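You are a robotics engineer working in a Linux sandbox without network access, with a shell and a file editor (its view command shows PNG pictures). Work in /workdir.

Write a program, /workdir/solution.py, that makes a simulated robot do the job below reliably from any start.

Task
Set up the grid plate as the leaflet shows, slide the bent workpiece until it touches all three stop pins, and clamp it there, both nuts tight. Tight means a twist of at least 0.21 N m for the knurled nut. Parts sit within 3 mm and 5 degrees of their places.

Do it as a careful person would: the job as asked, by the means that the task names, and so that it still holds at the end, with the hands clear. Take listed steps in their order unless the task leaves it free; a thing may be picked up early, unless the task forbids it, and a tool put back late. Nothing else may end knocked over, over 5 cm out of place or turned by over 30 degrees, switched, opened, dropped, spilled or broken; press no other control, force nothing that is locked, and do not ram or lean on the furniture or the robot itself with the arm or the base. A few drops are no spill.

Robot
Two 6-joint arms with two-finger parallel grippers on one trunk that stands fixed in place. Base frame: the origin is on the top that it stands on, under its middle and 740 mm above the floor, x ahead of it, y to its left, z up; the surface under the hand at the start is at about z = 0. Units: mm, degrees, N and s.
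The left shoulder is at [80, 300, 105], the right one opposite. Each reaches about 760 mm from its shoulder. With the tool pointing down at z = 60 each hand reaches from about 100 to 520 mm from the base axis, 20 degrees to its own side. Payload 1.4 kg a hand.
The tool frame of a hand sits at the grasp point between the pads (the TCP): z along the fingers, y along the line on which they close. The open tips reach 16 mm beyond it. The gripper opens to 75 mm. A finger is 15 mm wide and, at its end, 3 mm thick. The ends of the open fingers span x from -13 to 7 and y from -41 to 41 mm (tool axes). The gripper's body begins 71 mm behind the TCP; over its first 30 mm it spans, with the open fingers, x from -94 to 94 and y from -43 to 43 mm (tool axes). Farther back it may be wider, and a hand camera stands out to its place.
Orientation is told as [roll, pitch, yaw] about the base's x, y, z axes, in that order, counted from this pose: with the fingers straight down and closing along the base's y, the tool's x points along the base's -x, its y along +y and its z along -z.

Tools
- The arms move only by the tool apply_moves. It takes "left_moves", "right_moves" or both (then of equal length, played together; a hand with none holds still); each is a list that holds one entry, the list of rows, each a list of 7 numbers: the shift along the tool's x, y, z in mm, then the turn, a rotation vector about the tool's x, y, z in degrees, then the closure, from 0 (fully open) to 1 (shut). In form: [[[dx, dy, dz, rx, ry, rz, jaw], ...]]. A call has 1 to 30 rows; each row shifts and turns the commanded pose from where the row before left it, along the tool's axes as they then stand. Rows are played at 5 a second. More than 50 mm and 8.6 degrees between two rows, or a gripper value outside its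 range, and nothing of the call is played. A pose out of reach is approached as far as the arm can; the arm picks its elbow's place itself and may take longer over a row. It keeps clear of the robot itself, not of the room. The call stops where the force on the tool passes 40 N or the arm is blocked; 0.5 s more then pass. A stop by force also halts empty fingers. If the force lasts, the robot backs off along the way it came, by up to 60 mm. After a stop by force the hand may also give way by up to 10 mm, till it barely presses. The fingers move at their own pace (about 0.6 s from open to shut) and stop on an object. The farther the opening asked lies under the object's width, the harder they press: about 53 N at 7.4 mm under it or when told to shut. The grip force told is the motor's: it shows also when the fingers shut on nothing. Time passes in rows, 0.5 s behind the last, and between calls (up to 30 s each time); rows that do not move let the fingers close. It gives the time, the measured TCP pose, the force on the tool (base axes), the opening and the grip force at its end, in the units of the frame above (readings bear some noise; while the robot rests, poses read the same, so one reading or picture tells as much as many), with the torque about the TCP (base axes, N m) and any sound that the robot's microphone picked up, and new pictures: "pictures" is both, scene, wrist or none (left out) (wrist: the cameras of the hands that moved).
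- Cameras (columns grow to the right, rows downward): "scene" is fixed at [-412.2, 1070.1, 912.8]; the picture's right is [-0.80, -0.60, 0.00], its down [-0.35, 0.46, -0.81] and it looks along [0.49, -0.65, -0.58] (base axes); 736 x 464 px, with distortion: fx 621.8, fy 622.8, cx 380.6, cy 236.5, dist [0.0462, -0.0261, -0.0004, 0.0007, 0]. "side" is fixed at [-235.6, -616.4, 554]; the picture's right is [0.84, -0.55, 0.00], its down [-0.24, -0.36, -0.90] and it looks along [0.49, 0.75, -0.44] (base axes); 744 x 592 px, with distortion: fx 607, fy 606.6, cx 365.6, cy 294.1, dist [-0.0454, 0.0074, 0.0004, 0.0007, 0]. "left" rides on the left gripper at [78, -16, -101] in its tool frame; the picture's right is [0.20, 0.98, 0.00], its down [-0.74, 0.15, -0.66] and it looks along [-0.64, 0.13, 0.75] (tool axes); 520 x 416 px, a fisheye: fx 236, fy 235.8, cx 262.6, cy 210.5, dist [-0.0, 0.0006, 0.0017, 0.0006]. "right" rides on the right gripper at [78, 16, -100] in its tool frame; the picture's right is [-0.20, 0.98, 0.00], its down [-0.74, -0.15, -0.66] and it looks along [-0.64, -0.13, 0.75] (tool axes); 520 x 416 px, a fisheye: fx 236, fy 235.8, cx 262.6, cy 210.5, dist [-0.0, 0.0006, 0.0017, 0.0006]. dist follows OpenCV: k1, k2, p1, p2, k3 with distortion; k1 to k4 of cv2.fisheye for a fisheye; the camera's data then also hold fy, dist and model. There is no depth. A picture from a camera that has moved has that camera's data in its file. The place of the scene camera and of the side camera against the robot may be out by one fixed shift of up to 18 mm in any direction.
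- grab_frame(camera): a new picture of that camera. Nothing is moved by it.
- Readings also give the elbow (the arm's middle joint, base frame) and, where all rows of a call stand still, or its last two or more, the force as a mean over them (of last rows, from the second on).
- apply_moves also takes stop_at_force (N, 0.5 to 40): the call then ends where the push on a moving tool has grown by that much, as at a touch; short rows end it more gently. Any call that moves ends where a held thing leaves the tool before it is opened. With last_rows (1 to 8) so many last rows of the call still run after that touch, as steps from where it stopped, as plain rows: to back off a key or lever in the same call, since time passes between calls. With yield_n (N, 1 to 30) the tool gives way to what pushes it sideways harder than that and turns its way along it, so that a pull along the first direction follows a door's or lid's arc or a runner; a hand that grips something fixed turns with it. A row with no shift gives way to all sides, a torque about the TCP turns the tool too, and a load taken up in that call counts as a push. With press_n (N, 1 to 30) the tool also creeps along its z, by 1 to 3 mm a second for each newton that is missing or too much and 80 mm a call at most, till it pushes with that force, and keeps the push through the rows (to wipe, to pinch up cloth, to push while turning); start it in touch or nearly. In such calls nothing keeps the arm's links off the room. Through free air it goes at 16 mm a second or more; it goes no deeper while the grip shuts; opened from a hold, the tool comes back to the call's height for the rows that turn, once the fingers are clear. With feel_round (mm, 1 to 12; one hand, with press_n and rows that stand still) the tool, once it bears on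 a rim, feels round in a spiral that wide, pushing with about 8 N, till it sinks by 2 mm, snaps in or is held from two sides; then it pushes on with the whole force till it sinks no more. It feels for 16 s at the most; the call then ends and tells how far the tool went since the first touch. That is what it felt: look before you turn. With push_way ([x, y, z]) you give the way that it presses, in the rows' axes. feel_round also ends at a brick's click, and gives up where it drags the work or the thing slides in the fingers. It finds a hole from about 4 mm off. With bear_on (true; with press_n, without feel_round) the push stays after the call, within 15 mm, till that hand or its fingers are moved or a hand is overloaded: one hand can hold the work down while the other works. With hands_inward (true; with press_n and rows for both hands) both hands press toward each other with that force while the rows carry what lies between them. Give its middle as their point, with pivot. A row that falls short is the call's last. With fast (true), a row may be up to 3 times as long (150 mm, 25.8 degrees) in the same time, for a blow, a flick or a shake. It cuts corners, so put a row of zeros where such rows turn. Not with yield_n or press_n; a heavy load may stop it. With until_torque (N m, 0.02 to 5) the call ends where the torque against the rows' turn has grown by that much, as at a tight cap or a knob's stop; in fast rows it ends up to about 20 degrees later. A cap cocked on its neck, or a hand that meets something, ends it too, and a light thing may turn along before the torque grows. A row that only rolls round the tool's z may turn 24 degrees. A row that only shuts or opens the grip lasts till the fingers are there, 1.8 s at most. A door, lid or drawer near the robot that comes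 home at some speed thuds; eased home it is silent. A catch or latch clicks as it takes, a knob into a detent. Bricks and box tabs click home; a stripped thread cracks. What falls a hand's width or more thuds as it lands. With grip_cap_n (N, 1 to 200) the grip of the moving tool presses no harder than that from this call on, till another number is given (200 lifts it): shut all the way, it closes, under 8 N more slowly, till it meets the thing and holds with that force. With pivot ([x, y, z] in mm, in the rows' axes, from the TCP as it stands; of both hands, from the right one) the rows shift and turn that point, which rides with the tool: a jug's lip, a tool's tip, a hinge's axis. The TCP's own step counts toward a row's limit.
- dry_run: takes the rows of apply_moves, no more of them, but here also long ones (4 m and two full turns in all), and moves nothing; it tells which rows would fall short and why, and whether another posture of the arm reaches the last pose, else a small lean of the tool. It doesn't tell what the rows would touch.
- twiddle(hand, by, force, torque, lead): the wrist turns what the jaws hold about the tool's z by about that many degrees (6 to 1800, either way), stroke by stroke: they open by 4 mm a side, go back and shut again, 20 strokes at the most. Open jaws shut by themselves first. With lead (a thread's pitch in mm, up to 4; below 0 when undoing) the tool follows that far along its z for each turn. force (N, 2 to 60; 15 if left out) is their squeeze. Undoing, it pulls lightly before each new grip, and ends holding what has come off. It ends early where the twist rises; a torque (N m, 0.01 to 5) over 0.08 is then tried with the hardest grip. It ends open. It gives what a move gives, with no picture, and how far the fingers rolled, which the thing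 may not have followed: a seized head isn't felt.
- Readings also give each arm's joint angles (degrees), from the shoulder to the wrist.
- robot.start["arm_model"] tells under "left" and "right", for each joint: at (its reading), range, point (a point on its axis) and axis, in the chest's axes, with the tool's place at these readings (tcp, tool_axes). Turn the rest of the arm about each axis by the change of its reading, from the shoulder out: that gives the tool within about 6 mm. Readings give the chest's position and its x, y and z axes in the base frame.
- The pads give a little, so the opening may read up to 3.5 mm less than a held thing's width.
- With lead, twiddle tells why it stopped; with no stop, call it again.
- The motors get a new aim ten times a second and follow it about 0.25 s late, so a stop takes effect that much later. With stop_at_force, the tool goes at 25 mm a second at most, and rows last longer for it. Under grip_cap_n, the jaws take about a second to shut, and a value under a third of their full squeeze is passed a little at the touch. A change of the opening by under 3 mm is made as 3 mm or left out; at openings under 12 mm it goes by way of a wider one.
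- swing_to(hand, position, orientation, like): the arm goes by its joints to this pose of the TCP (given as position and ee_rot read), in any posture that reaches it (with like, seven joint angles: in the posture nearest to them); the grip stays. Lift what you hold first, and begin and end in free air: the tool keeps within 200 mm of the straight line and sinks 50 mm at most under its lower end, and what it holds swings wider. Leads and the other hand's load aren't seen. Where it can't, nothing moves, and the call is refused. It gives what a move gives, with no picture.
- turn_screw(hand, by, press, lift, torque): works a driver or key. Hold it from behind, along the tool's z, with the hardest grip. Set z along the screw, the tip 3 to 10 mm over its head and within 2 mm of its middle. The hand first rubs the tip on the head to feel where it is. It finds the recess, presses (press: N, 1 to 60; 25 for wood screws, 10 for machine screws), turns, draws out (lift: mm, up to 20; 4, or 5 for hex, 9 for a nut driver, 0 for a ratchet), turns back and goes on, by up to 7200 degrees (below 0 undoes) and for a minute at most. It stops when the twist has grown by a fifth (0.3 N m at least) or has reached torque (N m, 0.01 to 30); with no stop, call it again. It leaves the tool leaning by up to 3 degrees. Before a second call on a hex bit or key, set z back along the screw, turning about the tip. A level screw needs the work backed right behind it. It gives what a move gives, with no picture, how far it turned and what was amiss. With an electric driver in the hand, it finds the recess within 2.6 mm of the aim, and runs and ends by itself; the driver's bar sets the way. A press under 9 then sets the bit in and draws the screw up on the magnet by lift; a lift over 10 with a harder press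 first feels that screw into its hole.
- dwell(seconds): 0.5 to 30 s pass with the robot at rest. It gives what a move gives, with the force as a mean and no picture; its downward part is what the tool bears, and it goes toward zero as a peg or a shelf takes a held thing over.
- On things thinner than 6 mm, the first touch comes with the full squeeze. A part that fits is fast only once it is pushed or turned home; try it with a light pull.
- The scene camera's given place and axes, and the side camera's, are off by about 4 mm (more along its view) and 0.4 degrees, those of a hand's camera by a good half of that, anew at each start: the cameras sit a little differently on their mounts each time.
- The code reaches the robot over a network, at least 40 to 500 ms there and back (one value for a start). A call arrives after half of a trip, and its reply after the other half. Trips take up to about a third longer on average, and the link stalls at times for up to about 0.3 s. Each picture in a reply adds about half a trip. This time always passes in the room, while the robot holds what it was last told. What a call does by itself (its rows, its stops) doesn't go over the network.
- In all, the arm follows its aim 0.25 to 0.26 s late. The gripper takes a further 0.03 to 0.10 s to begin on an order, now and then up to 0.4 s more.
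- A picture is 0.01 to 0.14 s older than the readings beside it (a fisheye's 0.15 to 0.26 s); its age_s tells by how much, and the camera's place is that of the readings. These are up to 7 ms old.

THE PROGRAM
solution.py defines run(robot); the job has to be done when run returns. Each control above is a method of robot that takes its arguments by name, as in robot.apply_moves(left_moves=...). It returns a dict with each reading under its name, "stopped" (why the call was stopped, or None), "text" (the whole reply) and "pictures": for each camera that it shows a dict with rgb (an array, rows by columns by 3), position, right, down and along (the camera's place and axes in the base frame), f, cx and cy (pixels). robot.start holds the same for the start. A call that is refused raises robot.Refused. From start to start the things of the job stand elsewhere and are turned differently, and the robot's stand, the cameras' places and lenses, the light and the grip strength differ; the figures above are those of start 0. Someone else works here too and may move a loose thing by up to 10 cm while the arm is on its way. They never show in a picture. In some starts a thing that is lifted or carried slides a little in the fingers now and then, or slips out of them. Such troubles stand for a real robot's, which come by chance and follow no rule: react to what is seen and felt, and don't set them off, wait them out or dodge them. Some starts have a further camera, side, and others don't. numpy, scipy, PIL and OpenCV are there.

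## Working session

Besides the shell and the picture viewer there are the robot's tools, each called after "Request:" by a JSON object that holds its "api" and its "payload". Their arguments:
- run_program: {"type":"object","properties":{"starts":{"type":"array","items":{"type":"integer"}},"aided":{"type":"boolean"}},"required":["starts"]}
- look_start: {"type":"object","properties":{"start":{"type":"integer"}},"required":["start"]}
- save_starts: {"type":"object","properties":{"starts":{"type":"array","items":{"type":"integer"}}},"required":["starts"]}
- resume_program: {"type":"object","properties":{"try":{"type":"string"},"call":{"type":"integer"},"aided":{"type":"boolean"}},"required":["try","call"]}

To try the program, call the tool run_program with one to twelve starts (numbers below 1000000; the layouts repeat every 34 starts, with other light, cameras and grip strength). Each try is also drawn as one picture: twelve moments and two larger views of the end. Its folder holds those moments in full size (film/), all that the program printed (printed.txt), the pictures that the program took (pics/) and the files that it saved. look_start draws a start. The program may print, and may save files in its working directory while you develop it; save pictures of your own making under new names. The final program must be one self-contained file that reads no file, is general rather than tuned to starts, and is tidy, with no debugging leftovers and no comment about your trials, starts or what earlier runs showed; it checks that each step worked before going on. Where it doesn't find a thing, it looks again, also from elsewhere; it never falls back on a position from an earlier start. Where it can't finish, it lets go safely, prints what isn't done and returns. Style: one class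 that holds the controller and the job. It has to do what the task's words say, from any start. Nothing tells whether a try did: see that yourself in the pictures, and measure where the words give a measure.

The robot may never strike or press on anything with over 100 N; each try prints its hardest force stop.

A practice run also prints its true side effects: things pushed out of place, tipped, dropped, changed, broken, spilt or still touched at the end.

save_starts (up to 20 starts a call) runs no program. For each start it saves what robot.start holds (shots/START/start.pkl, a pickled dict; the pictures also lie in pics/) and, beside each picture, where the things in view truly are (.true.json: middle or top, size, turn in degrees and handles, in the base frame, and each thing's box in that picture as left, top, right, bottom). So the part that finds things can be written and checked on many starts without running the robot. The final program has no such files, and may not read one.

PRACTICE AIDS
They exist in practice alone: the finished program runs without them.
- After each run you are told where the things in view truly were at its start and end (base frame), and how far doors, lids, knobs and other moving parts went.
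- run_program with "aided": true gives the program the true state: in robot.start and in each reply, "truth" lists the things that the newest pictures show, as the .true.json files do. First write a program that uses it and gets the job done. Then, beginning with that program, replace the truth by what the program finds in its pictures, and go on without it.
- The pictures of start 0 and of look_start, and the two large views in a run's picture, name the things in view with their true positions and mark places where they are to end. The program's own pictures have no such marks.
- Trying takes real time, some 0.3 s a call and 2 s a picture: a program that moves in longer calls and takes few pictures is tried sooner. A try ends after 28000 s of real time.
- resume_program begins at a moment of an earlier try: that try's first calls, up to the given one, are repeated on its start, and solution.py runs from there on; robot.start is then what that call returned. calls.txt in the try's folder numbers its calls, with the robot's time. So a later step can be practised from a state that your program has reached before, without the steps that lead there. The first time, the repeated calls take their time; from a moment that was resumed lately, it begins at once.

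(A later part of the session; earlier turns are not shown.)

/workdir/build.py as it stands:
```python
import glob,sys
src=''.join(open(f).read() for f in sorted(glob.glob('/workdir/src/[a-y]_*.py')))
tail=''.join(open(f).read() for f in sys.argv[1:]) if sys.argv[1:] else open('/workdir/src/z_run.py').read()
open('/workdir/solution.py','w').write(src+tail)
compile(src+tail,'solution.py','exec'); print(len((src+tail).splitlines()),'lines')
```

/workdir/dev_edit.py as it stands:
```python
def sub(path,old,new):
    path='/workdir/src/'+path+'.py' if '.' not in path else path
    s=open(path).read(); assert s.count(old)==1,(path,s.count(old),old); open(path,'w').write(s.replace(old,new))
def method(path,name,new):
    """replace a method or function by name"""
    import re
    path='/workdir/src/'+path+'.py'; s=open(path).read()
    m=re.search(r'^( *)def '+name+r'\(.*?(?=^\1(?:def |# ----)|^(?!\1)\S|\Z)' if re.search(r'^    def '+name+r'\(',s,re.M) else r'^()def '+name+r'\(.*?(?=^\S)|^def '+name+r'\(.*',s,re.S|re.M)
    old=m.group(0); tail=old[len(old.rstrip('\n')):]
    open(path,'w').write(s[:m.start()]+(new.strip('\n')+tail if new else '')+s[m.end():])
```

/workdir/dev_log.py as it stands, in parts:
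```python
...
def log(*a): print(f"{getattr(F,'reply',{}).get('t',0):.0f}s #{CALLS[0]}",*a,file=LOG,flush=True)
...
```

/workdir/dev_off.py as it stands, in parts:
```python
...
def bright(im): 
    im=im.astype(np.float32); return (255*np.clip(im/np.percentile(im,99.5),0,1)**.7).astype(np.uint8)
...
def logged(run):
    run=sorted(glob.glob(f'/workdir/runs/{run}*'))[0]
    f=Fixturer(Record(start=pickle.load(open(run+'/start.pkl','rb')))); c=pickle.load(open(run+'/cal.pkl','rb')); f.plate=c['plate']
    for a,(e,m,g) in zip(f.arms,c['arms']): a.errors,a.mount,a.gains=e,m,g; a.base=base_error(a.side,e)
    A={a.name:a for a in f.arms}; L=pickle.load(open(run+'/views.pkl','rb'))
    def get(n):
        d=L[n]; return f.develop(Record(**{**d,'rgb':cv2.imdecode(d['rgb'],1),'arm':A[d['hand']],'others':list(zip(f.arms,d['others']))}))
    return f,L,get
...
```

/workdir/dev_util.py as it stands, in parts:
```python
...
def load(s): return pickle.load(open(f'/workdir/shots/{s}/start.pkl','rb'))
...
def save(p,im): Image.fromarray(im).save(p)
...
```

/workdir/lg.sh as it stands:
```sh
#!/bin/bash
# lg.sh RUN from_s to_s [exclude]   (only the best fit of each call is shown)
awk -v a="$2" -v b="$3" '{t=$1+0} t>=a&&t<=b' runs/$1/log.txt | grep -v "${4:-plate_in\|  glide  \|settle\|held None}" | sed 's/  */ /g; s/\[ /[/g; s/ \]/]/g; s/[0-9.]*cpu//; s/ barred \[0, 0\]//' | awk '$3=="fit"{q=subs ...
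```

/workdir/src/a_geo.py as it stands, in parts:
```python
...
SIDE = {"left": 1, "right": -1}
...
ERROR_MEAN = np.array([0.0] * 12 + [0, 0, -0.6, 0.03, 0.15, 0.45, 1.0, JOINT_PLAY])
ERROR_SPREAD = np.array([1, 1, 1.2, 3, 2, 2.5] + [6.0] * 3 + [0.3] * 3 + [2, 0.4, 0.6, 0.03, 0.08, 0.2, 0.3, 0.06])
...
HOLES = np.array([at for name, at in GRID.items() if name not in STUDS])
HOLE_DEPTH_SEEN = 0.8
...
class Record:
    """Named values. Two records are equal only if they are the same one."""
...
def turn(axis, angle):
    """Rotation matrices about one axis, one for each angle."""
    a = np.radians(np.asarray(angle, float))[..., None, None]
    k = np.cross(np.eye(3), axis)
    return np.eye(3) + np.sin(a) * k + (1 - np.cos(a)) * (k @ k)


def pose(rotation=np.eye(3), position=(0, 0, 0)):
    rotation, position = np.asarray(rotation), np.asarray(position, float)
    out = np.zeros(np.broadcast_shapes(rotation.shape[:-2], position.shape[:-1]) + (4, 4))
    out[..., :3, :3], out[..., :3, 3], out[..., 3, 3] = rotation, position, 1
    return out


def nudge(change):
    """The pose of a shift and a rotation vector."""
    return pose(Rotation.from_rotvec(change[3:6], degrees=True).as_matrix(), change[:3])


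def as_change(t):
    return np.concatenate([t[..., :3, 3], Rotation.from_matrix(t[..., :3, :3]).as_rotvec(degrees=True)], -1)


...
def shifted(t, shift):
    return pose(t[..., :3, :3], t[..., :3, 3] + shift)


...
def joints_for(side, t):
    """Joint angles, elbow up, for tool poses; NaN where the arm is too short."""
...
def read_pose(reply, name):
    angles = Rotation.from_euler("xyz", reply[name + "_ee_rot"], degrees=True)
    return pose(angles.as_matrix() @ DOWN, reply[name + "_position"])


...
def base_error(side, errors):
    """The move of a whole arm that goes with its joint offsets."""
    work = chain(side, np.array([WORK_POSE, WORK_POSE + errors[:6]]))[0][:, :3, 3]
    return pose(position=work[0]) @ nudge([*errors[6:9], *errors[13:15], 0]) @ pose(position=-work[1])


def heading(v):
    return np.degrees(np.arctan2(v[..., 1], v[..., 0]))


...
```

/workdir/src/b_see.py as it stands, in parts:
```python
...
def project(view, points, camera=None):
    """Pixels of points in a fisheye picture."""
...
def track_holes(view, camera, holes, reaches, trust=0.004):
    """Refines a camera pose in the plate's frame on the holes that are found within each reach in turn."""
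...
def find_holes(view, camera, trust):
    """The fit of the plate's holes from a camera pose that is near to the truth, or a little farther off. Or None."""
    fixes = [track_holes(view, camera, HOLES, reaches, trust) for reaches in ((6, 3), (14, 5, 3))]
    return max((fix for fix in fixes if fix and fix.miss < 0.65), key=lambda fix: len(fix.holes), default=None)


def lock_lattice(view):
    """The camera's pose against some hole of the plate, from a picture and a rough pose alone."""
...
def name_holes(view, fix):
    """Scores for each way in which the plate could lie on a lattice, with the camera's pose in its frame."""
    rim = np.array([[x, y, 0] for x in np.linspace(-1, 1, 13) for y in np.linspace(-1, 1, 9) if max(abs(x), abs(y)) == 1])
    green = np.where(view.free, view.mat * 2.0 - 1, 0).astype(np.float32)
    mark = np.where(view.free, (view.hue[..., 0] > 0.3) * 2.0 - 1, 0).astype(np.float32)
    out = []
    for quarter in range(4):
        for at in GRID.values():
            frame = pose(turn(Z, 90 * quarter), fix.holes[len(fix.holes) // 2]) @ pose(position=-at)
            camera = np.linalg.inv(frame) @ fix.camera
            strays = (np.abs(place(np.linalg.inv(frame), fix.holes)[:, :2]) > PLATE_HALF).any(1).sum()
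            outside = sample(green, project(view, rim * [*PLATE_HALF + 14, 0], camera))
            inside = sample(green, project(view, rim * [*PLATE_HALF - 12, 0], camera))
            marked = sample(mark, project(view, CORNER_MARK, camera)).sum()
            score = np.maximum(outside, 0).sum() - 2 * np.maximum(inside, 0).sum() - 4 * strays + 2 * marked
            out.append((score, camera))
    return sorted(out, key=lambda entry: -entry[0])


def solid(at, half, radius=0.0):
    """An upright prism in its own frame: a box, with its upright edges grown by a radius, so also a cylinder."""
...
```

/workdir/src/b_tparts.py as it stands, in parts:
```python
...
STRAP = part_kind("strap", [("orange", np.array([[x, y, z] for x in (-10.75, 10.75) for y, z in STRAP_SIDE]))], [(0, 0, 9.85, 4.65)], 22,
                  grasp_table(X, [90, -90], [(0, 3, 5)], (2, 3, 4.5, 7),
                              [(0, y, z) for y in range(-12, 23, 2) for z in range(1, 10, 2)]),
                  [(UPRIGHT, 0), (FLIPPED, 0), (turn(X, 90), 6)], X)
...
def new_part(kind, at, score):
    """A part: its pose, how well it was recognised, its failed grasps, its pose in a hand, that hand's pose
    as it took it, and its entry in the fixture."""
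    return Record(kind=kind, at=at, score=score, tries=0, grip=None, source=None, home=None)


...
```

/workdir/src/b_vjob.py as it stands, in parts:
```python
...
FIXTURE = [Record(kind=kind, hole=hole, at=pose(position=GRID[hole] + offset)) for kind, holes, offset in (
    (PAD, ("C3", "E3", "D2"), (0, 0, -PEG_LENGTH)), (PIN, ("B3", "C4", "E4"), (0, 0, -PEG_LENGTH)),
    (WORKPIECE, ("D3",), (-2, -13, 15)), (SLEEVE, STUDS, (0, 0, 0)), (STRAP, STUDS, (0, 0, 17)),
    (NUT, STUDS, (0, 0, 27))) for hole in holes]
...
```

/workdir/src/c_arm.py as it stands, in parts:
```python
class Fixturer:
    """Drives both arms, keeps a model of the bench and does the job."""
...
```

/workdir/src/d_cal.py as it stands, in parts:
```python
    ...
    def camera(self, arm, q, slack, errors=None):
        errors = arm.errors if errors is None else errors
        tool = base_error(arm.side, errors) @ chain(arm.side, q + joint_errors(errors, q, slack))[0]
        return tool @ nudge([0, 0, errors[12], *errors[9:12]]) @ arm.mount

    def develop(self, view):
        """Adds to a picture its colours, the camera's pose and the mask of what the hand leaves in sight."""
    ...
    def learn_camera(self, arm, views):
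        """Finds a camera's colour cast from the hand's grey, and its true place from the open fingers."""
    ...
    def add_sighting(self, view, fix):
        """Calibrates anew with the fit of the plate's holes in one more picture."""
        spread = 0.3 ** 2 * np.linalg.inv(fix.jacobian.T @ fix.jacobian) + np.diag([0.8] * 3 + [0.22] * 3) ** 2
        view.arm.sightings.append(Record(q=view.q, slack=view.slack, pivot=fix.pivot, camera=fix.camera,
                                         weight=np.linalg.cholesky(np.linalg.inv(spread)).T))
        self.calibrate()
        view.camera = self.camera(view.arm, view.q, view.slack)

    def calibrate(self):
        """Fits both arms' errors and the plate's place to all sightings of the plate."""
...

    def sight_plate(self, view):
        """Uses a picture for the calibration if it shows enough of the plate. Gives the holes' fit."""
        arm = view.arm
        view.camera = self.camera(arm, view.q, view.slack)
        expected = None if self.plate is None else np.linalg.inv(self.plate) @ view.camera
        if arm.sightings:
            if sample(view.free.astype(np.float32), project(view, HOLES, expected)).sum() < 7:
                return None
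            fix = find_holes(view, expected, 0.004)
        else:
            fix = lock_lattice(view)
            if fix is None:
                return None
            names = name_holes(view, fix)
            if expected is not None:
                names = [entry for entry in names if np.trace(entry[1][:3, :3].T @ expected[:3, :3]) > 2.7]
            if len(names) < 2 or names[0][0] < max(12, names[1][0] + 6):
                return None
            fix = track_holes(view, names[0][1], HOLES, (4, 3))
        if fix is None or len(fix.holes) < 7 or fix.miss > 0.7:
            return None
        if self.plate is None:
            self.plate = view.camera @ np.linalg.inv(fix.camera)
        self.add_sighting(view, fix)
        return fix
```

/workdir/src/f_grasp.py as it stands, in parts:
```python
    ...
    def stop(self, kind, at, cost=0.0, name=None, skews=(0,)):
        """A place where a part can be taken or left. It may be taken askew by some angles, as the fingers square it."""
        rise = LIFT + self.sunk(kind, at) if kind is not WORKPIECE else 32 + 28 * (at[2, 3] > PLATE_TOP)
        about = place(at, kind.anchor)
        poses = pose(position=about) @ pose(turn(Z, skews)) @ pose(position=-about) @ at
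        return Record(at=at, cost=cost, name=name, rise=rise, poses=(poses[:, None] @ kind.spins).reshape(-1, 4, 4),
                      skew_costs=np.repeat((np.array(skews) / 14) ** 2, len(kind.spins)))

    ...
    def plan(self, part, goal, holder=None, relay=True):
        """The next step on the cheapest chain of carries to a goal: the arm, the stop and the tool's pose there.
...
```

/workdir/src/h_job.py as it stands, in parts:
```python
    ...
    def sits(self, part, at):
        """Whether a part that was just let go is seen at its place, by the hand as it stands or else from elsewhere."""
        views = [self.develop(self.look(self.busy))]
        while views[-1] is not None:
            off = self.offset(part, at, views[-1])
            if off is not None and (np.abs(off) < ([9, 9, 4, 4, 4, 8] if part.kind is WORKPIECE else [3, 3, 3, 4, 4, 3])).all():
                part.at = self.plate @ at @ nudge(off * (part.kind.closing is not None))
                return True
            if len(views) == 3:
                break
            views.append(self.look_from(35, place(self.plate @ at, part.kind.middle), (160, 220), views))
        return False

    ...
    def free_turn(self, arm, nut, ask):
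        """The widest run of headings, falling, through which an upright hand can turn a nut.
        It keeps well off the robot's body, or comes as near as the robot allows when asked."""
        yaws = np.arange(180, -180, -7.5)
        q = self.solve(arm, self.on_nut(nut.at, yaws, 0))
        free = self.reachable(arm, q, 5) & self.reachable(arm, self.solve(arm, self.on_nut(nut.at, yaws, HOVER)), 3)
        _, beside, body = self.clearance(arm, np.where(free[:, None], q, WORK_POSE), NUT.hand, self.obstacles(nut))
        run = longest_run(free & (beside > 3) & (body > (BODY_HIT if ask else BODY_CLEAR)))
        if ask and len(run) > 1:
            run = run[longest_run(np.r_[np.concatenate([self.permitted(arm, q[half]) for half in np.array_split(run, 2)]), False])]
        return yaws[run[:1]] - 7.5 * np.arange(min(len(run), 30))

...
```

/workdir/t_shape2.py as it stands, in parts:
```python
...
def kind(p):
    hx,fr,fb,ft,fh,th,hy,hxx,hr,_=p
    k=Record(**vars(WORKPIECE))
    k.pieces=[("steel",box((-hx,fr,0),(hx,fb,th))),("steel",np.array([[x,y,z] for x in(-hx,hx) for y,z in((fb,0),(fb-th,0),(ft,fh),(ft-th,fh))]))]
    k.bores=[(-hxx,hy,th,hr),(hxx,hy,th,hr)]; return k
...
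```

```bash
cd /workdir && W=170 ./lg.sh 030_start30 1208 1260; W=170 ./lg.sh 030_start30 1465 1528 "held None\|settle" ; python - <<'EOF'
from dev_off import *
f,L,get=logged('030_start30')
for a in f.arms: print(a.name,a.errors.round(2).tolist())
print([(n,d['hand'][0],round(d['t'])) for n,d in enumerate(L) if 1205<d['t']<1255 or 1460<d['t']<1510])
print([(n,d['hand'][0],d['q'].round().tolist()) for n,d in enumerate(L[:21]) if d['hand']=='right'])
EOF
```

```text
1213s #573 identify [152] 
1213s #573 recognise [152] sleeve 0.59 [364.2 -107.4 8.5] t0 y0 
1215s #575 identify [153] sleeve 0.81 [363. -109.2 8.5] t0 y-0 | sleeve 0.64 [362.9 -109.7 9.5] t90 y-113 
1215s #575 plan sleeve left cost 10.4 stop None [363. -109.2 0.] axis [-0. -0. 1.] toolz [0.1 0. -1.] q [-62. 56. -42. -16. 6. -103.] skew 0 barred [64, 0] 
1231s #579 fit v154 sleeve q=0.89 [17.1 -6.6 -1. 0. -0. -0. 0.2] at [380. -115.8 7.5]
1231s #579 grasp False w 35.1 False
1245s #583 identify [155] sleeve 0.75 [380.2 -110.7 5.2] t31 y170 | sleeve 0.70 [373.8 -109.4 8.5] t0 y-0 
1251s #585 identify [155, 156] 
1251s #585 recognise [155, 156] 
1251s #585 INSPECT FAILED sleeve 0.81 [380. -115.8 7.5] t0 y-0
1467s #663 identify [188, 189] nut 0.72 [213.5 -61.4 11.] t0 y0 | nut 0.55 [213.9 -63.7 14.7] t90 y-93 
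1471s #665 identify [190] sleeve 0.85 [363.5 -110.4 8.5] t0 y0 | sleeve 0.54 [364.2 -107.7 9.5] t90 y166 
1471s #665 plan sleeve right cost 12.0 stop None [363.6 -110.4 0.] axis [-0. 0. 1.] toolz [0.5 0.3 -0.8] q [33. 9. 41. -87. -1. -3.] skew 0 barred [64, 0] 
1476s #667 fit v191 sleeve q=0.95 [1.4 -2.3 5.4 0.3 -0.1 0. 0.6] at [364.9 -112.7 13.9]
1480s #670 grasp True w 17.6 [6. -0. 20.7]
1481s #671 glide [-0.7 -0.9 -2.7] F [-1.6 1. -3.5] w 17.6
1481s #671 plan sleeve held right cost 5.3 stop E1 [229.2 243.1 22.] axis [0. 0. 1.] toolz [0.4 0.4 -0.8] q [75. 53. -36. -50. -17. -27.] skew 0 barred [64, 0] 
1488s #673 plate_in [-1.2 -1.1 -2.6 -0.5 0.7 0.3]
1488s #673 fit v192 sleeve q=0.84 [0.2 -0.1 -2.3 -0. -9.7 0.2 0.8] at [225.3 242.8 98.5]
1488s #673 PUT FAILED E1 grip [5.8 -0.5 20.4]
1488s #673 plan sleeve held right cost 9.4 stop E1 [229.2 243.1 22.] axis [0. 0. 1.] toolz [0.1 0.5 -0.8] q [71. 54. -38. -49. 4. 2.] skew 0 barred [64, 0] 
1494s #675 plate_in [2.1 -1.3 -3. -0.6 -0.4 0.2]
1494s #675 fit v193 sleeve q=0.81 [-6.5 -0.2 -1.4 0.3 -3.2 0. -0.1] at [227.6 241.6 83.9]
1497s #676 glide [-0.9 -0.4 -1.2] F [-3.6 -8.5 -2.7] w 17.6
1501s #681 glide [1.2 -3. -6.4] F [4. 9.1 2.1] w 17.6
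1504s #682 glide [1.2 7.2 18.3] F [2.1 3.4 4.7] w 17.6
1504s #682 SEAT sleeve 1 lean 32 (-1.5,0.0>-18.5)
1504s #682 put E1 grip [6. -0.5 20.]
1508s #685 plate_in [1.8 -0. -1.4 -0.4 -0.4 -0.2]
1508s #685 fit v194 sleeve q=0.33 [-2.5 0.3 -1. -0.1 0.1 -0. 0.1] at [226.7 241.8 29.]
1508s #685 offset 194 None
1522s #689 plate_in [-2.4 -0.3 0.4 -0. 0.2 0.5]
1522s #689 fit v195 sleeve q=0.34 [-0.1 -0.1 -0.2 0. 0.3 -0. 0.1] at [229.3 244.6 30.6]
1522s #689 offset 195 None
1527s #691 plate_in [0.3 0.9 0.7 -0.1 0.2 -0.1]
1527s #691 fit v196 sleeve q=0.34 [-3.3 2.5 2.3 0.6 0.4 0. 0.1] at [226.9 245.2 33.5]
1527s #691 offset 196 None
1527s #691 SITS FAILED sleeve
left [-0.73, 0.28, 0.05, 0.67, -0.96, 1.03, 3.28, 0.56, 4.84, -0.07, 0.2, -0.14, -0.68, -0.11, -1.27, 0.04, 0.11, 0.49, 0.92, 0.22]
right [2.4, 2.46, -0.39, -3.19, -1.34, -5.8, -3.28, -0.56, 14.5, -0.43, 0.01, 0.25, 3.52, -0.77, -1.91, -0.01, 0.14, 3.15, 0.96, 0.1]
[(151, 'r', 1207), (152, 'r', 1213), (153, 'r', 1215), (154, 'l', 1231), (155, 'r', 1245), (156, 'r', 1251), (188, 'r', 1462), (189, 'r', 1467), (190, 'r', 1471), (191, 'r', 1476), (192, 'r', 1488), (193, 'r', 1494), (194, 'r', 1508)]
[(6, 'r', [-5.0, -9.0, 19.0, -25.0, 35.0, -105.0]), (7, 'r', [11.0, -25.0, 31.0, -7.0, 36.0, -79.0]), (8, 'r', [-42.0, -10.0, 19.0, -25.0, 35.0, -100.0]), (9, 'r', [-85.0, -25.0, 30.0, -11.0, 36.0, -101.0]), (10, 'r', [-50.0, 5.0, -1.0, -5.0, -25.0, 96.0]), (11, 'r', [22.0, -9.0, 10.0, -13.0, -30.0, 101.0]), (12, 'r', [73.0, 50.0, -57.0, -25.0, -7.0, 82.0]), (13, 'r', [61.0, 25.0, 7.0, -79.0, -2.0, -106.0]), (14, 'r', [63.0, 45.0, -43.0, -32.0, -8.0, -102.0]), (15, 'r', [66.0, 28.0, 1.0, -77.0, 8.0, 100.0])]
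```

```bash
cd /workdir && cat > t_recal.py <<'EOF'
from dev_off import *
def residuals(f,arm):
    out=[]
    for s in arm.sightings:
        holes=shifted(f.plate,-HOLE_DEPTH_SEEN*Z)@s.pivot; seen=f.camera(arm,s.q,s.slack)@np.linalg.inv(s.camera)@s.pivot
        out.append(as_change(np.linalg.inv(holes)@seen))
    return out
def recal(run,verbose=True):
    f0,L,_=logged(run); f=Fixturer(f0.robot); A={a.name:a for a in f.arms}
    n0=sum(d['plate'] is None for d in L); tp=float([l for l in open(glob.glob(f'runs/{run}*')[0]+'/log.txt') if ' plate [' in l][0].split('s')[0])
    V=[Record(**{**d,'rgb':cv2.imdecode(d['rgb'],1),'arm':A[d['hand']],'others':list(zip(f.arms,d['others'])),'n':n}) for n,d in enumerate(L) if d['t']<=tp+1]
    for a in f.arms: f.learn_camera(a,[v for v in V[:n0] if v.arm is a])
    V=[f.develop(v) for v in V]; left=V[:n0]
    def sight(v):
        fix=f.sight_plate(v)
        if fix:
            v.arm.sightings[-1].n=v.n; v.arm.sightings[-1].holes=len(fix.holes)
            if verbose: print(v.n,v.arm.name,len(fix.holes),round(fix.miss,2),f.plate[:2,3],round(heading(f.plate[:3,0]),2))
        return fix
    for _ in range(2): left=[v for v in left if not sight(v)]
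    for v in V[n0:]: sight(v)
    return f,V
if __name__=='__main__':
    np.set_printoptions(precision=1)
    for run in sys.argv[1:]:
        f,V=recal(run)
        for a in f.arms:
            print(a.name,((a.errors-ERROR_MEAN)/ERROR_SPREAD).round(1).tolist())
            for s,r in zip(a.sightings,residuals(f,a)): print('  ',s.n,s.holes,s.q.round(),r,np.linalg.norm(s.weight@r).round(1))
EOF
python t_recal.py 030_start30
```

```text
2 left 24 0.23 [308.4 283.5] -90.46
3 left 31 0.27 [307.6 281.2] -90.55
5 left 24 0.21 [306.7 280.7] -90.46
7 right 9 0.05 [307.6 281.4] -89.93
9 right 21 0.2 [309.1 282. ] -90.85
0 left 17 0.25 [308.9 282.1] -90.79
6 right 16 0.08 [309.1 281.3] -90.56
12 right 24 0.15 [310.9 280.6] -91.12
13 right 20 0.23 [310.8 280.6] -91.07
14 right 20 0.14 [310.4 281.6] -91.13
16 left 26 0.2 [310.3 281.6] -91.12
17 left 29 0.19 [310.2 281.5] -91.12
18 left 27 0.22 [310.2 281.5] -91.11
19 left 26 0.23 [310.  281.6] -91.07
left [-0.8, 0.3, 0.0, 0.2, -0.5, 0.4, 0.5, 0.1, 0.8, -0.2, 0.7, -0.5, -0.3, -0.3, -1.1, 0.4, -0.4, 0.2, -0.3, 0.3]
   2 24 [ 42. -11.  19. -25. -35. 100.] [-0.5  0.4  0.1 -0.4 -0.2  0.1] 1.6
   3 31 [ 86. -25.  29.  -9. -36.  99.] [-0.4 -0.1 -0.1 -0.1  0.1  0. ] 0.6
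   5 24 [ -22.   -8.   10.  -13.   30. -100.] [ 0.3 -0.2 -0.4  0.4 -0.1  0. ] 1.2
   0 17 [  5. -11.  20. -25. -35. 105.] [ 0.1  0.   0.6  0.6 -0.6  0. ] 1.2
   16 26 [   6.  -46.   48.  -29.  -19. -103.] [-0.2 -0.1 -0.3  0.1  0.1 -0.1] 0.6
   17 29 [  6.  11.   2.  -8. -13. -22.] [ 0.9 -0.2  0.5 -0.1 -0.1  0. ] 1.5
   18 27 [-17. -23.  32. -28.   4. -42.] [-0.6  0.4 -0.2  0.1  0.2 -0.1] 1.3
   19 26 [ 14. -37.  43. -25.  -5. 109.] [ 0.3 -0.4 -0.1 -0.3  0.2  0. ] 1.3
right [2.5, 2.6, -0.2, -1.1, -0.7, -2.4, -0.5, -0.1, 1.9, -2.5, 0.5, 0.5, 0.8, -1.4, -1.6, -0.8, 0.4, 10.9, -0.5, -1.9]
   7 9 [ 11. -25.  31.  -7.  36. -79.] [ 8.8 -2.4  4.7  1.  -1.3  0.4] 7.3
   9 21 [ -85.  -25.   30.  -11.   36. -101.] [-8.2  0.5 -1.8 -0.7 -1.  -0. ] 5.1
   6 16 [  -5.   -9.   19.  -25.   35. -105.] [ 4.4 -1.6  4.5  0.2 -0.9 -0. ] 5.0
   12 24 [ 73.  50. -57. -25.  -7.  82.] [ 0.3 -0.2 -2.5 -0.4  0.3 -0.3] 3.7
   13 20 [  61.   25.    7.  -79.   -2. -106.] [ 0.3  0.6 -0.7 -1.1  0.6  0.4] 4.8
   14 20 [  63.   45.  -43.  -32.   -8. -102.] [-6.6  5.1  0.6  0.4  1.2  0.1] 11.6
```

```bash
cd /workdir && cat > tmp/t1.py <<'EOF'
import sys; sys.path.insert(0,'/workdir')
from t_recal import *
np.set_printoptions(precision=1)
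f,V=recal('030_start30',False); a=f.arms[1]; S=list(a.sightings)
f.plate=pose(turn(Z,-90),(310,280,22)); a.errors=ERROR_MEAN.copy()
for s,r in zip(S,residuals(f,a)): print(s.n,s.holes,r, 'dist',np.linalg.norm((s.camera-s.pivot)[:3,3]).round())
for drop in S:
    a.sightings=[s for s in S if s is not drop]; a.errors=ERROR_MEAN.copy(); f.calibrate()
    print('drop',drop.n,heading(f.plate[:3,0]).round(2),np.abs((a.errors-ERROR_MEAN)/ERROR_SPREAD).max().round(1),[float(np.linalg.norm(s.weight@r).round(1)) for s,r in zip(a.sightings,residuals(f,a))])
ims=[]
for s in S:
    v=V[s.n]; im=bright(v.rgb).copy()
    for p in project(v,HOLES,s.camera): cv2.circle(im,(int(p[0]),int(p[1])),2,(255,0,255),-1)
    ims.append(im)
save('tmp/a.png',np.vstack([np.hstack(ims[:3]),np.hstack(ims[3:])]))
EOF
grep -n "def save" -A4 dev_util.py; python tmp/t1.py
```

```text
5:def save(p,im): Image.fromarray(im).save(p)
6-def tile(ims,cols):
7-    h=max(i.shape[0] for i in ims); w=max(i.shape[1] for i in ims)
8-    rows=(len(ims)+cols-1)//cols
9-    out=np.zeros((rows*h,cols*w,3),np.uint8)
7 9 [-10.2 -12.8   6.2   1.7   0.6   2.4] dist 460.0
9 21 [-35.3 -27.7 -38.1  -0.5  -2.6   2. ] dist 844.0
6 16 [  1.1 -13.   -7.3   2.   -0.6   2.1] dist 525.0
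12 24 [-7.2 36.9  2.2  0.6  1.1  2.1] dist 256.0
13 20 [-4.7 29.7 -0.5  1.   0.1  2.3] dist 226.0
14 20 [-3.9 34.1 -0.1  0.4  0.3  2.3] dist 228.0
drop 7 -91.13 9.7 [5.1, 5.8, 4.2, 4.1, 10.2]
drop 9 -91.15 9.7 [7.3, 6.3, 3.1, 4.3, 11.5]
drop 6 -90.83 9.3 [8.2, 6.5, 4.1, 4.7, 8.7]
drop 12 -90.92 9.1 [8.4, 4.7, 6.4, 5.6, 8.9]
drop 13 -91.16 10.7 [6.7, 4.6, 4.6, 4.4, 12.1]
drop 14 -91.01 10.3 [6.0, 4.8, 2.7, 2.8, 5.4]
```

View /workdir/tmp/a.png

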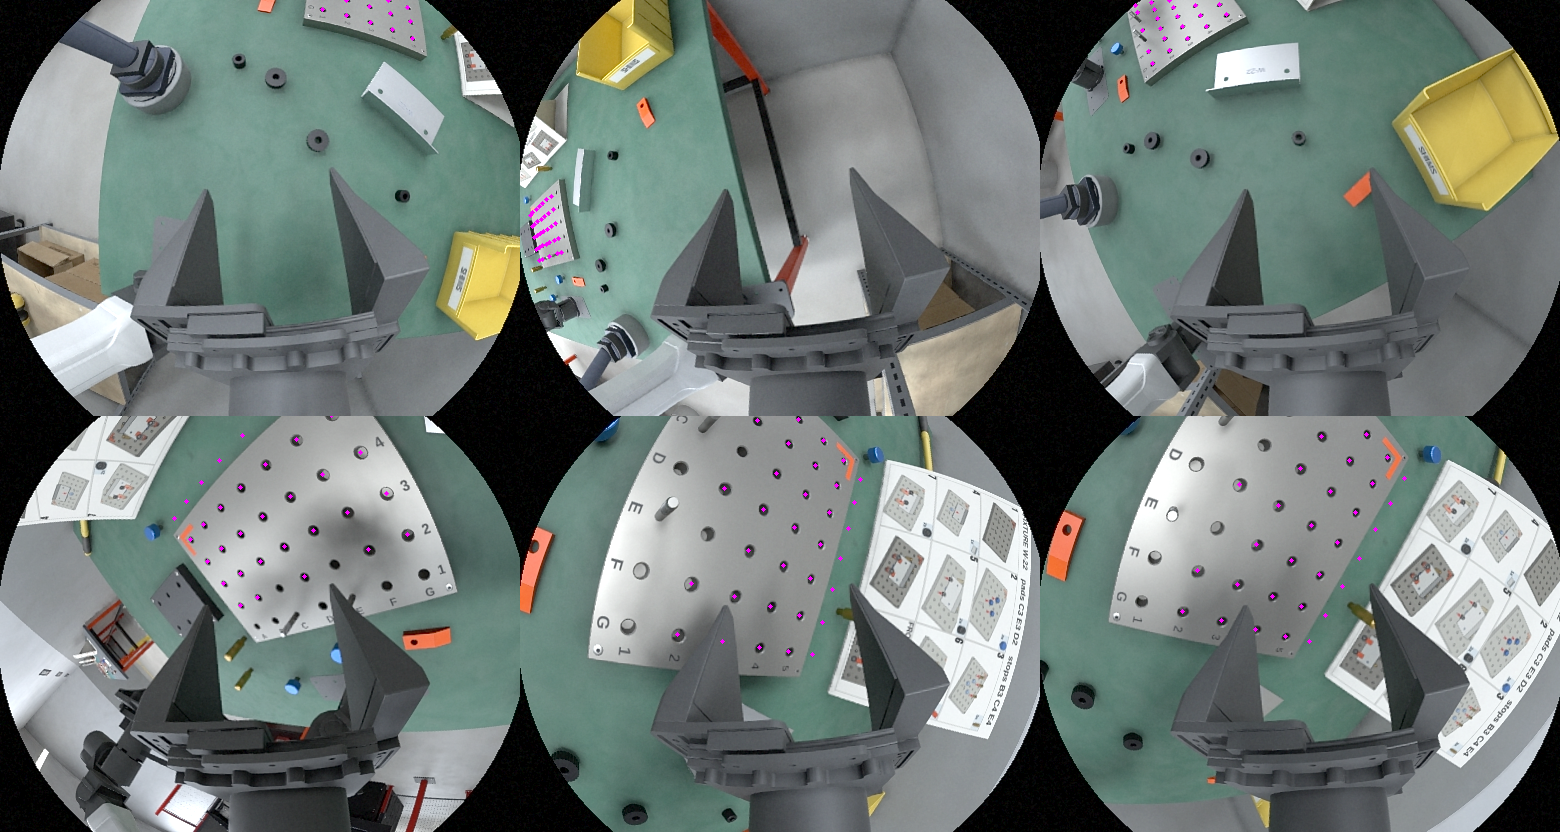

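```bash
cd /workdir && cat > tmp/e16.py <<'EOF'
from dev_edit import *
method('d_cal','sight_plate','''    def sight_plate(self, view):
        """Uses a picture for the calibration if it shows enough of the plate to name its holes. Tells whether it does."""
        arm = view.arm
        view.camera = self.camera(arm, view.q, view.slack)
        expected = None if self.plate is None else np.linalg.inv(self.plate) @ view.camera
        fix = arm.sightings and find_holes(view, expected, 0.004) or lock_lattice(view)
        names = name_holes(view, fix) if fix else []
        if expected is not None:
            names = [(score - bool(arm.sightings) * np.linalg.norm((expected @ np.linalg.inv(camera))[:3, 3]) / 5, camera)
                     for score, camera in names if np.trace(camera[:3, :3].T @ expected[:3, :3]) > 2.7]
        names.sort(key=lambda entry: -entry[0])
        if len(names) < 2 or names[0][0] < max(0 if arm.sightings else 12, names[1][0] + 6):
            return False
        fix = track_holes(view, names[0][1], HOLES, (4, 3))
        if fix is None or len(fix.holes) < 7 or fix.miss > 0.7:
            return False
        if self.plate is None:
            self.plate = view.camera @ np.linalg.inv(fix.camera)
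        self.add_sighting(view, fix)
        return True
''')
sub('b_see','''    return sorted(out, key=lambda entry: -entry[0])


def solid(''','''    return out


def solid(''')
sub('h_job','''part.at = self.plate @ at @ nudge(off * (part.kind.closing is not None))''','''part.at = self.plate @ at @ nudge(off * [1, 1, 0, 0, 0, 1] * (part.kind.closing is not None))''')
sub('h_job','''(beside > 3) & (body''','''(beside > 2) & (body''')
EOF
PYTHONPATH=. python tmp/e16.py; cat > t_recal2.py <<'EOF'
from t_recal import *
import re
P={0:(260,180),7:(260,-70),22:(260,-70),2:(375,-148),11:(375,-148)}
for y,ls in {280:(1,3,5,23,30,32,33),230:(6,),180:(9,12,13,16,28,31),130:(10,20),80:(8,14,19,26),-20:(4,17,21,27,29),-120:(15,18),-220:(24,25)}.items():
    for l in ls: P[l]=(310,y)
np.set_printoptions(precision=1)
for run in sys.argv[1:]:
    t=time.time(); f,V=recal(run,False); l=int(run.split('start')[1])%34
    print(run,f.plate[:2,3]-P[l],round(heading(f.plate[:3,0])+(45 if l in(2,11) else 90),2),f'{time.time()-t:.0f}s',[l.split(']')[1].split()[1:2]+l.split(']')[1].split()[2:3] for l in open(f'runs/{run}/log.txt') if ' plate [' in l][0])
    for a in f.arms: print('   ',np.abs((a.errors-ERROR_MEAN)/ERROR_SPREAD).max().round(1),' '.join(f"{np.linalg.norm(s.weight@r):.1f}@{np.linalg.norm((s.camera-s.pivot)[:3,3])/10:.0f}" for s,r in zip(a.sightings,residuals(f,a))))
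EOF
sed -i 's/v.arm.sightings\[-1\].holes=len(fix.holes)/v.arm.sightings[-1].holes=0/; s/len(fix.holes),round(fix.miss,2),//' t_recal.py
(python t_recal2.py 030_start30 030_start23 030_start24 030_start26 030_start36 030_start41 > tmp/r1.txt &  python t_recal2.py 026_start2 026_start35 026_start54 026_start3 026_start7 026_start11 > tmp/r2.txt; wait); cat tmp/r1.txt tmp/r2.txt
```

```text
030_start30 [-2.   0.5] 0.09 35s ['[8,', '6']
    1.1 1.6@35 0.6@39 1.2@34 1.2@32 0.7@25 1.5@23 1.3@24 1.3@23
    2.3 1.5@46 2.1@82 1.5@52 3.0@26 2.1@22 0.7@22 4.5@24
030_start23 [-0.5  0.8] -0.12 37s ['[9,', '7']
    1.8 1.2@33 1.6@33 1.3@34 0.6@39 0.9@34 0.9@23 1.3@23 1.7@23 1.2@23
    1.5 0.3@24 1.3@23 0.9@23 1.5@24 0.6@23 0.8@24 0.8@24
030_start24 [-1.6  0.5] 0.09 30s ['[6,', '9']
    1.9 1.5@50 2.0@44 1.9@23 1.2@23 3.4@24 1.9@24
    1.4 1.8@33 1.2@31 2.6@37 0.9@43 1.0@35 1.7@24 1.2@23 1.3@24 1.5@24
030_start26 [-3.2 -0.4] 0.01 29s ['[9,', '8']
    1.6 1.8@35 1.5@34 1.8@45 1.1@53 1.2@38 2.0@23 0.9@23 1.3@24 1.9@23
    1.3 1.2@41 1.9@37 1.0@52 0.6@64 1.0@23 0.9@23 1.3@24 0.3@24
030_start36 [-2.7 -0.5] 0.2 29s ['[6,', '9']
    1.6 1.7@43 1.7@46 1.8@23 0.8@23 1.7@24 1.3@24
    1.7 2.3@33 1.8@36 1.4@39 0.7@48 1.3@36 1.5@24 0.8@24 1.8@23 1.2@23
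030_start41 [-1.9 -0.4] 0.29 37s ['[8,', '9']
    1.2 1.8@41 1.5@35 2.1@51 1.9@62 1.4@24 1.6@23 2.4@23 1.6@23
    0.9 3.2@36 1.1@32 1.8@46 1.4@52 1.7@38 1.4@24 1.0@23 1.7@24 1.1@23
026_start2 [-2.2 -0.5] 0.07 36s ['[6,', '9']
    2.2 2.0@43 1.5@45 3.3@24 1.6@22 1.6@23 3.8@24
    1.7 0.9@32 1.1@36 0.6@39 0.6@48 1.7@35 0.9@24 1.6@24 1.9@23 1.7@23
026_start35 [-2.1  0.4] 0.16 34s ['[9,', '7']
    1.2 2.0@32 2.2@32 1.9@34 1.1@39 1.2@34 2.6@24 1.3@23 2.0@24 0.4@24
    1.0 1.0@24 0.9@24 2.1@23 3.1@24 2.3@23 1.6@23 2.1@23
026_start54 [-1.4  0.6] -0.26 30s ['[9,', '6']
    1.2 0.6@34 0.7@33 1.4@42 1.1@49 1.4@37 1.7@24 0.8@23 1.3@24 1.1@23
    1.8 1.7@44 1.1@40 3.2@69 1.1@25 2.6@22 0.8@23 1.6@23
026_start3 [-1.8  2. ] -0.66 34s ['[8,', '7']
    1.7 2.1@34 1.3@39 3.0@33 2.5@32 3.2@24 2.1@23 1.9@24 1.7@23
    1.5 3.6@25 1.8@23 1.7@23 1.5@23 1.8@23 1.2@23 1.6@23
026_start7 [-1.7 -0.9] 0.26 33s ['[8,', '9']
    1.1 2.2@42 0.6@36 1.0@51 1.5@60 1.4@23 2.5@23 1.4@23 1.2@24
    0.7 1.7@36 2.0@32 3.8@45 2.1@52 2.1@38 1.6@23 0.5@23 1.2@24 1.0@23
026_start11 [-1.9 -0.8] 0.03 32s ['[6,', '9']
    1.4 2.4@43 1.0@45 1.7@24 1.0@23 1.0@23 1.3@23
    1.5 1.4@32 1.0@36 0.6@40 1.7@49 2.0@37 1.8@24 1.3@23 1.2@23 1.2@23
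```

```bash
cd /workdir && cat mk_resume.py; tail -3 exp_cal.py | cut -c1-300; cat dev_run.py
```

```text
"""mk_resume.py RUN -> exp_cal.py with that run's calibration (dev only)"""
import pickle,sys,glob
c=pickle.load(open(sorted(glob.glob(f'runs/{sys.argv[1]}*'))[0]+'/cal.pkl','rb'))
open('exp_cal.py','w').write(f"""
def restore(f):
    f.plate=np.array({c['plate'].tolist()})
    for a,(e,m,g) in zip(f.arms,{[[x.tolist() for x in a] for a in c['arms']]}):
        a.errors,a.mount,a.gains=np.array(e),np.array(m),np.array(g,np.float32); a.base=base_error(a.side,a.errors); a.sightings=[]
""")
    for a,(e,m,g) in zip(f.arms,[[[-0.3745428675969764, 0.5862147211365426, -0.4526791248127099, -1.3990734370098814, 2.1921160744795327, -2.5298749003858574, -1.1150912448180346, 0.9423305903461096, 2.0924097242021777, 0.05363002675421007, 0.04523831601677458, 0.016719044421512893, -3.4966796550166
        a.errors,a.mount,a.gains=np.array(e),np.array(m),np.array(g,np.float32); a.base=base_error(a.side,a.errors); a.sightings=[]
GIVEN={'left': [[0.20297962327205785, -0.7377650152759047, -0.6438183398842233, 77.76935703553158], [0.9791820559139535, 0.15382911352082201, 0.13243528687445932, -16.168400209855804], [0.0013318830488330273, -0.6572970303206472, 0.753630439949981, -100.31510325436517], [0.0, 0.0, 0.0, 1.0]], 'right
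def run(robot):
    global F
    F=f=Fixturer(Spy(robot)); t=time.process_time()
    try: f.run()
    except Exception:
        import traceback; log('CRASH',traceback.format_exc()); print('CRASH',traceback.format_exc()[-300:])
    finally:
        dump(f); import resource; log('END cpu',round(time.process_time()-t),'rss',resource.getrusage(0).ru_maxrss//1024,'views',len(VIEWS))
```

```bash
cd /workdir && cat > mk_resume.py <<'EOF'
"""mk_resume.py RUN -> exp_cal.py with that run's calibration (dev only); restore(f) sets it"""
from dev_off import *
run=sorted(glob.glob(f'runs/{sys.argv[1]}*'))[0]
c=pickle.load(open(run+'/cal.pkl','rb')); f=Fixturer(Record(start=pickle.load(open(run+'/start.pkl','rb'))))
open('exp_cal.py','w').write(f"""
def restore(f):
    f.plate=np.array({c['plate'].tolist()})
    for a,(e,m,g) in zip(f.arms,{[[x.tolist() for x in a] for a in c['arms']]}):
        a.errors,a.mount,a.gains=np.array(e),np.array(m),np.array(g,np.float32); a.base=base_error(a.side,a.errors); a.sightings=[]
    f.ground=~f.ground; f.clear=~f.clear
GIVEN={ {a.name:a.given_mount.tolist() for a in f.arms} }
def new_arm(self,name):
    start=self.robot.start; q=joints_for(SIDE[name],read_pose(start,name)); mount=np.array(GIVEN[name])
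    return Record(name=name, side=SIDE[name], q=q, aim=q.copy(), slack=0.0, jaw=1-start[name+"_width"]/75, force=np.zeros(3), width=start[name + "_width"], given_mount=mount, mount=mount, errors=ERROR_MEAN.copy(), base=np.eye(4), sightings=[], failures=[], barred=[], trail=[], held=None)
Fixturer.new_arm=new_arm
""")
EOF
python mk_resume.py 030_start41; sed -n 312,318p runs/030_start41/calls.txt; cat > exp13.py <<'EOF'
def work(f):
    restore(f); arm=f.arms[1]; f.busy=f.arms[0]
    part=new_part(STRAP,pose(turn(Z,59),(-17.9,-212.9,5))@pose(position=-STRAP.middle),1); f.parts=[part]
    f.furniture=[solid(f.plate,(80,60,45))]
    log('q',[a.q for a in f.arms])
    old=f.robot.r.dry_run; n=[0]
    class R:
        def __getattr__(s,k):
            if k!='dry_run': return getattr(r0,k)
            def g(**kw):
                o=r0.dry_run(**kw); n[0]+=1
                if n[0]<8: log('DRY',list(kw),o['text'][:700])
                return o
            return g
    r0=f.robot.r; f.robot.r=R()
    oldp=Fixturer.permitted
    def perm(s,a,q):
        if n[0]<7: log('ask',a.name,'from',a.q.round(),'to',q[2].round())
        return oldp(s,a,q)
    Fixturer.permitted=perm
    f.plan(part,f.stop(STRAP,f.plate@FIXTURE[9].at,name='C1'))
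Fixturer.work=work
EOF
python build.py dev_log.py exp_cal.py exp13.py dev_run.py
```

```text
312 591.0 s grab_frame
313 599.0 s apply_moves
314 601.8 s apply_moves
315 601.9 s grab_frame
316 603.2 s dry_run
317 603.3 s dry_run
318 603.3 s dry_run
2211 lines
```

Request:
{"api": "resume_program", "payload": {"try": "030_start41", "call": 314}}

```text
start 41: the program ran to its end; ended at 626 s after 27 calls; force stops 0; side effects: none; picture: runs/031_start41/film.png
truly, at the start (base frame, mm): rest pad middle [413.0, 243.0, 15.0], turned 163.0 degrees; rest pad middle [58.0, -68.0, 15.0], turned 149.0 degrees; rest pad middle [348.0, 420.0, 15.0], turned 0.0 degrees; stop pin middle [161.0, 112.0, 28.0], turned -40.0 degrees; stop pin middle [431.0, -71.0, 28.0], turned 74.0 degrees; stop pin middle [429.0, 86.0, 28.0], turned 124.0 degrees; bent steel workpiece middle [264.0, -356.0, 17.0], turned 135.0 degrees; spacer sleeve middle [134.0, 58.0, 9.0], turned 165.0 degrees; clamp strap middle [456.0, -389.0, 5.0], turned -12.0 degrees; spacer sleeve middle [145.0, -492.0, 9.0], turned 159.0 degrees; clamp strap middle [-20.0, -212.0, 5.0], turned 59.0 degrees; knurled nut middle [118.0, -149.0, 9.0], turned -124.0 degrees; knurled nut middle [57.0, -458.0, 9.0], turned 180.0 degrees; leaflet middle [590.0, -119.0, 133.0], turned -91.0 degrees; rubber mallet middle [630.0, 370.0, 29.0], turned -82.0 degrees; parts bin middle [590.0, -570.0, 63.0], turned -87.0 degrees
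truly, at the end (base frame, mm): rest pad middle [220.0, -70.0, 23.0], turned -33.0 degrees; rest pad middle [260.0, -30.0, 23.0], turned -165.0 degrees; rest pad middle [260.0, -110.0, 23.0], turned -91.0 degrees; stop pin middle [300.0, -110.0, 36.0], turned -129.0 degrees; stop pin middle [260.0, 11.0, 36.0], turned 102.0 degrees; stop pin middle [301.0, -30.0, 36.0], turned 174.0 degrees; bent steel workpiece middle [247.0, -67.0, 54.0], turned -90.0 degrees; spacer sleeve middle [180.0, -30.0, 31.0], turned -45.0 degrees; clamp strap middle [456.0, -389.0, 5.0], turned -12.0 degrees; spacer sleeve middle [180.0, -111.0, 31.0], turned -142.0 degrees; clamp strap middle [-20.0, -212.0, 5.0], turned 59.0 degrees; knurled nut middle [118.0, -149.0, 9.0], turned -124.0 degrees; knurled nut middle [57.0, -458.0, 9.0], turned 180.0 degrees; parts bin middle [590.0, -570.0, 63.0], turned -87.0 degrees
The workpiece is clamped against its three pins and both nuts are tight.
```

```bash
cd /workdir && cut -c1-900 runs/031_start41/log.txt | head -24
```

```text
0s #0 q [array([ 60.5,  -0.2,   9.9, -21.3,  -1.8,   1.2]), array([129.5, -16.5,  43.5, -16.9,  16.9,  67.7])]
0s #0 ask right from [129. -16.  44. -17.  17.  68.] to [130.  11.  42. -23.  -1.   3.]
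0s #1 DRY ['right_moves'] right hand would fall short: row 13, 14, 15 (row 13: the arm would meet the robot's body; short by 25.0 mm and 0.0 degrees; no clear posture reaches the last pose from here; it does with the tool turned by [18.0, -19.0, 15.0] degrees about the base axes)
0s #1 ask right from [129. -16.  44. -17.  17.  68.] to [139.  10.  43. -24.  -4.   9.]
0s #2 DRY ['right_moves'] right hand would fall short: row 14 (row 14: the arm would meet the robot's body; short by 12.0 mm and 0.0 degrees; another posture of the arm reaches the last pose)
0s #2 ask right from [129. -16.  44. -17.  17.  68.] to [130.   2.  46. -27.  -1.   4.]
0s #3 DRY ['right_moves'] right hand would fall short: row 12, 13, 14, 15 (row 12: the arm would meet the robot's body; short by 5.0 mm and 1.0 degrees; no clear posture reaches the last pose from here)
0s #3 ask right from [129. -16.  44. -17.  17.  68.] to [131.  19.  38. -20.  -1.   3.]
0s #4 DRY ['right_moves'] right hand would fall short: row 13, 14, 15 (row 13: the arm would meet the robot's body; short by 15.0 mm and 0.0 degrees; no clear posture reaches the last pose from here; it does with the tool turned by [8.0, -9.0, 9.0] degrees about the base axes)
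0s #4 ask right from [129. -16.  44. -17.  17.  68.] to [130.  11.  42. -24.  -1.   3.]
0s #5 DRY ['right_moves'] right hand would fall short: row 13, 14, 15 (row 13: the arm would meet the robot's body; short by 24.0 mm and 1.0 degrees; no clear posture reaches the last pose from here; it does with the tool turned by [18.0, -19.0, 15.0] degrees about the base axes)
0s #5 ask right from [129. -16.  44. -17.  17.  68.] to [130.   2.  47. -27.  -1.   4.]
0s #6 DRY ['right_moves'] right hand would fall short: row 12, 13, 14, 15 (row 12: the arm would meet the robot's body; short by 5.0 mm and 1.0 degrees; no clear posture reaches the last pose from here)
0s #6 ask right from [129. -16.  44. -17.  17.  68.] to [137.  -8.  51. -29.  -3.  12.]
0s #7 DRY ['right_moves'] right hand would fall short: row 12, 13, 14, 15 (row 12: the arm would meet the robot's body; short by 8.0 mm and 2.0 degrees; no clear posture reaches the last pose from here; it does with the tool turned by [-8.0, -13.0, 0.0] degrees about the base axes)
622s #27 plan strap  None barred [2, 22] 11.6cpu
622s #27 END cpu 12 rss 124 views 0
```

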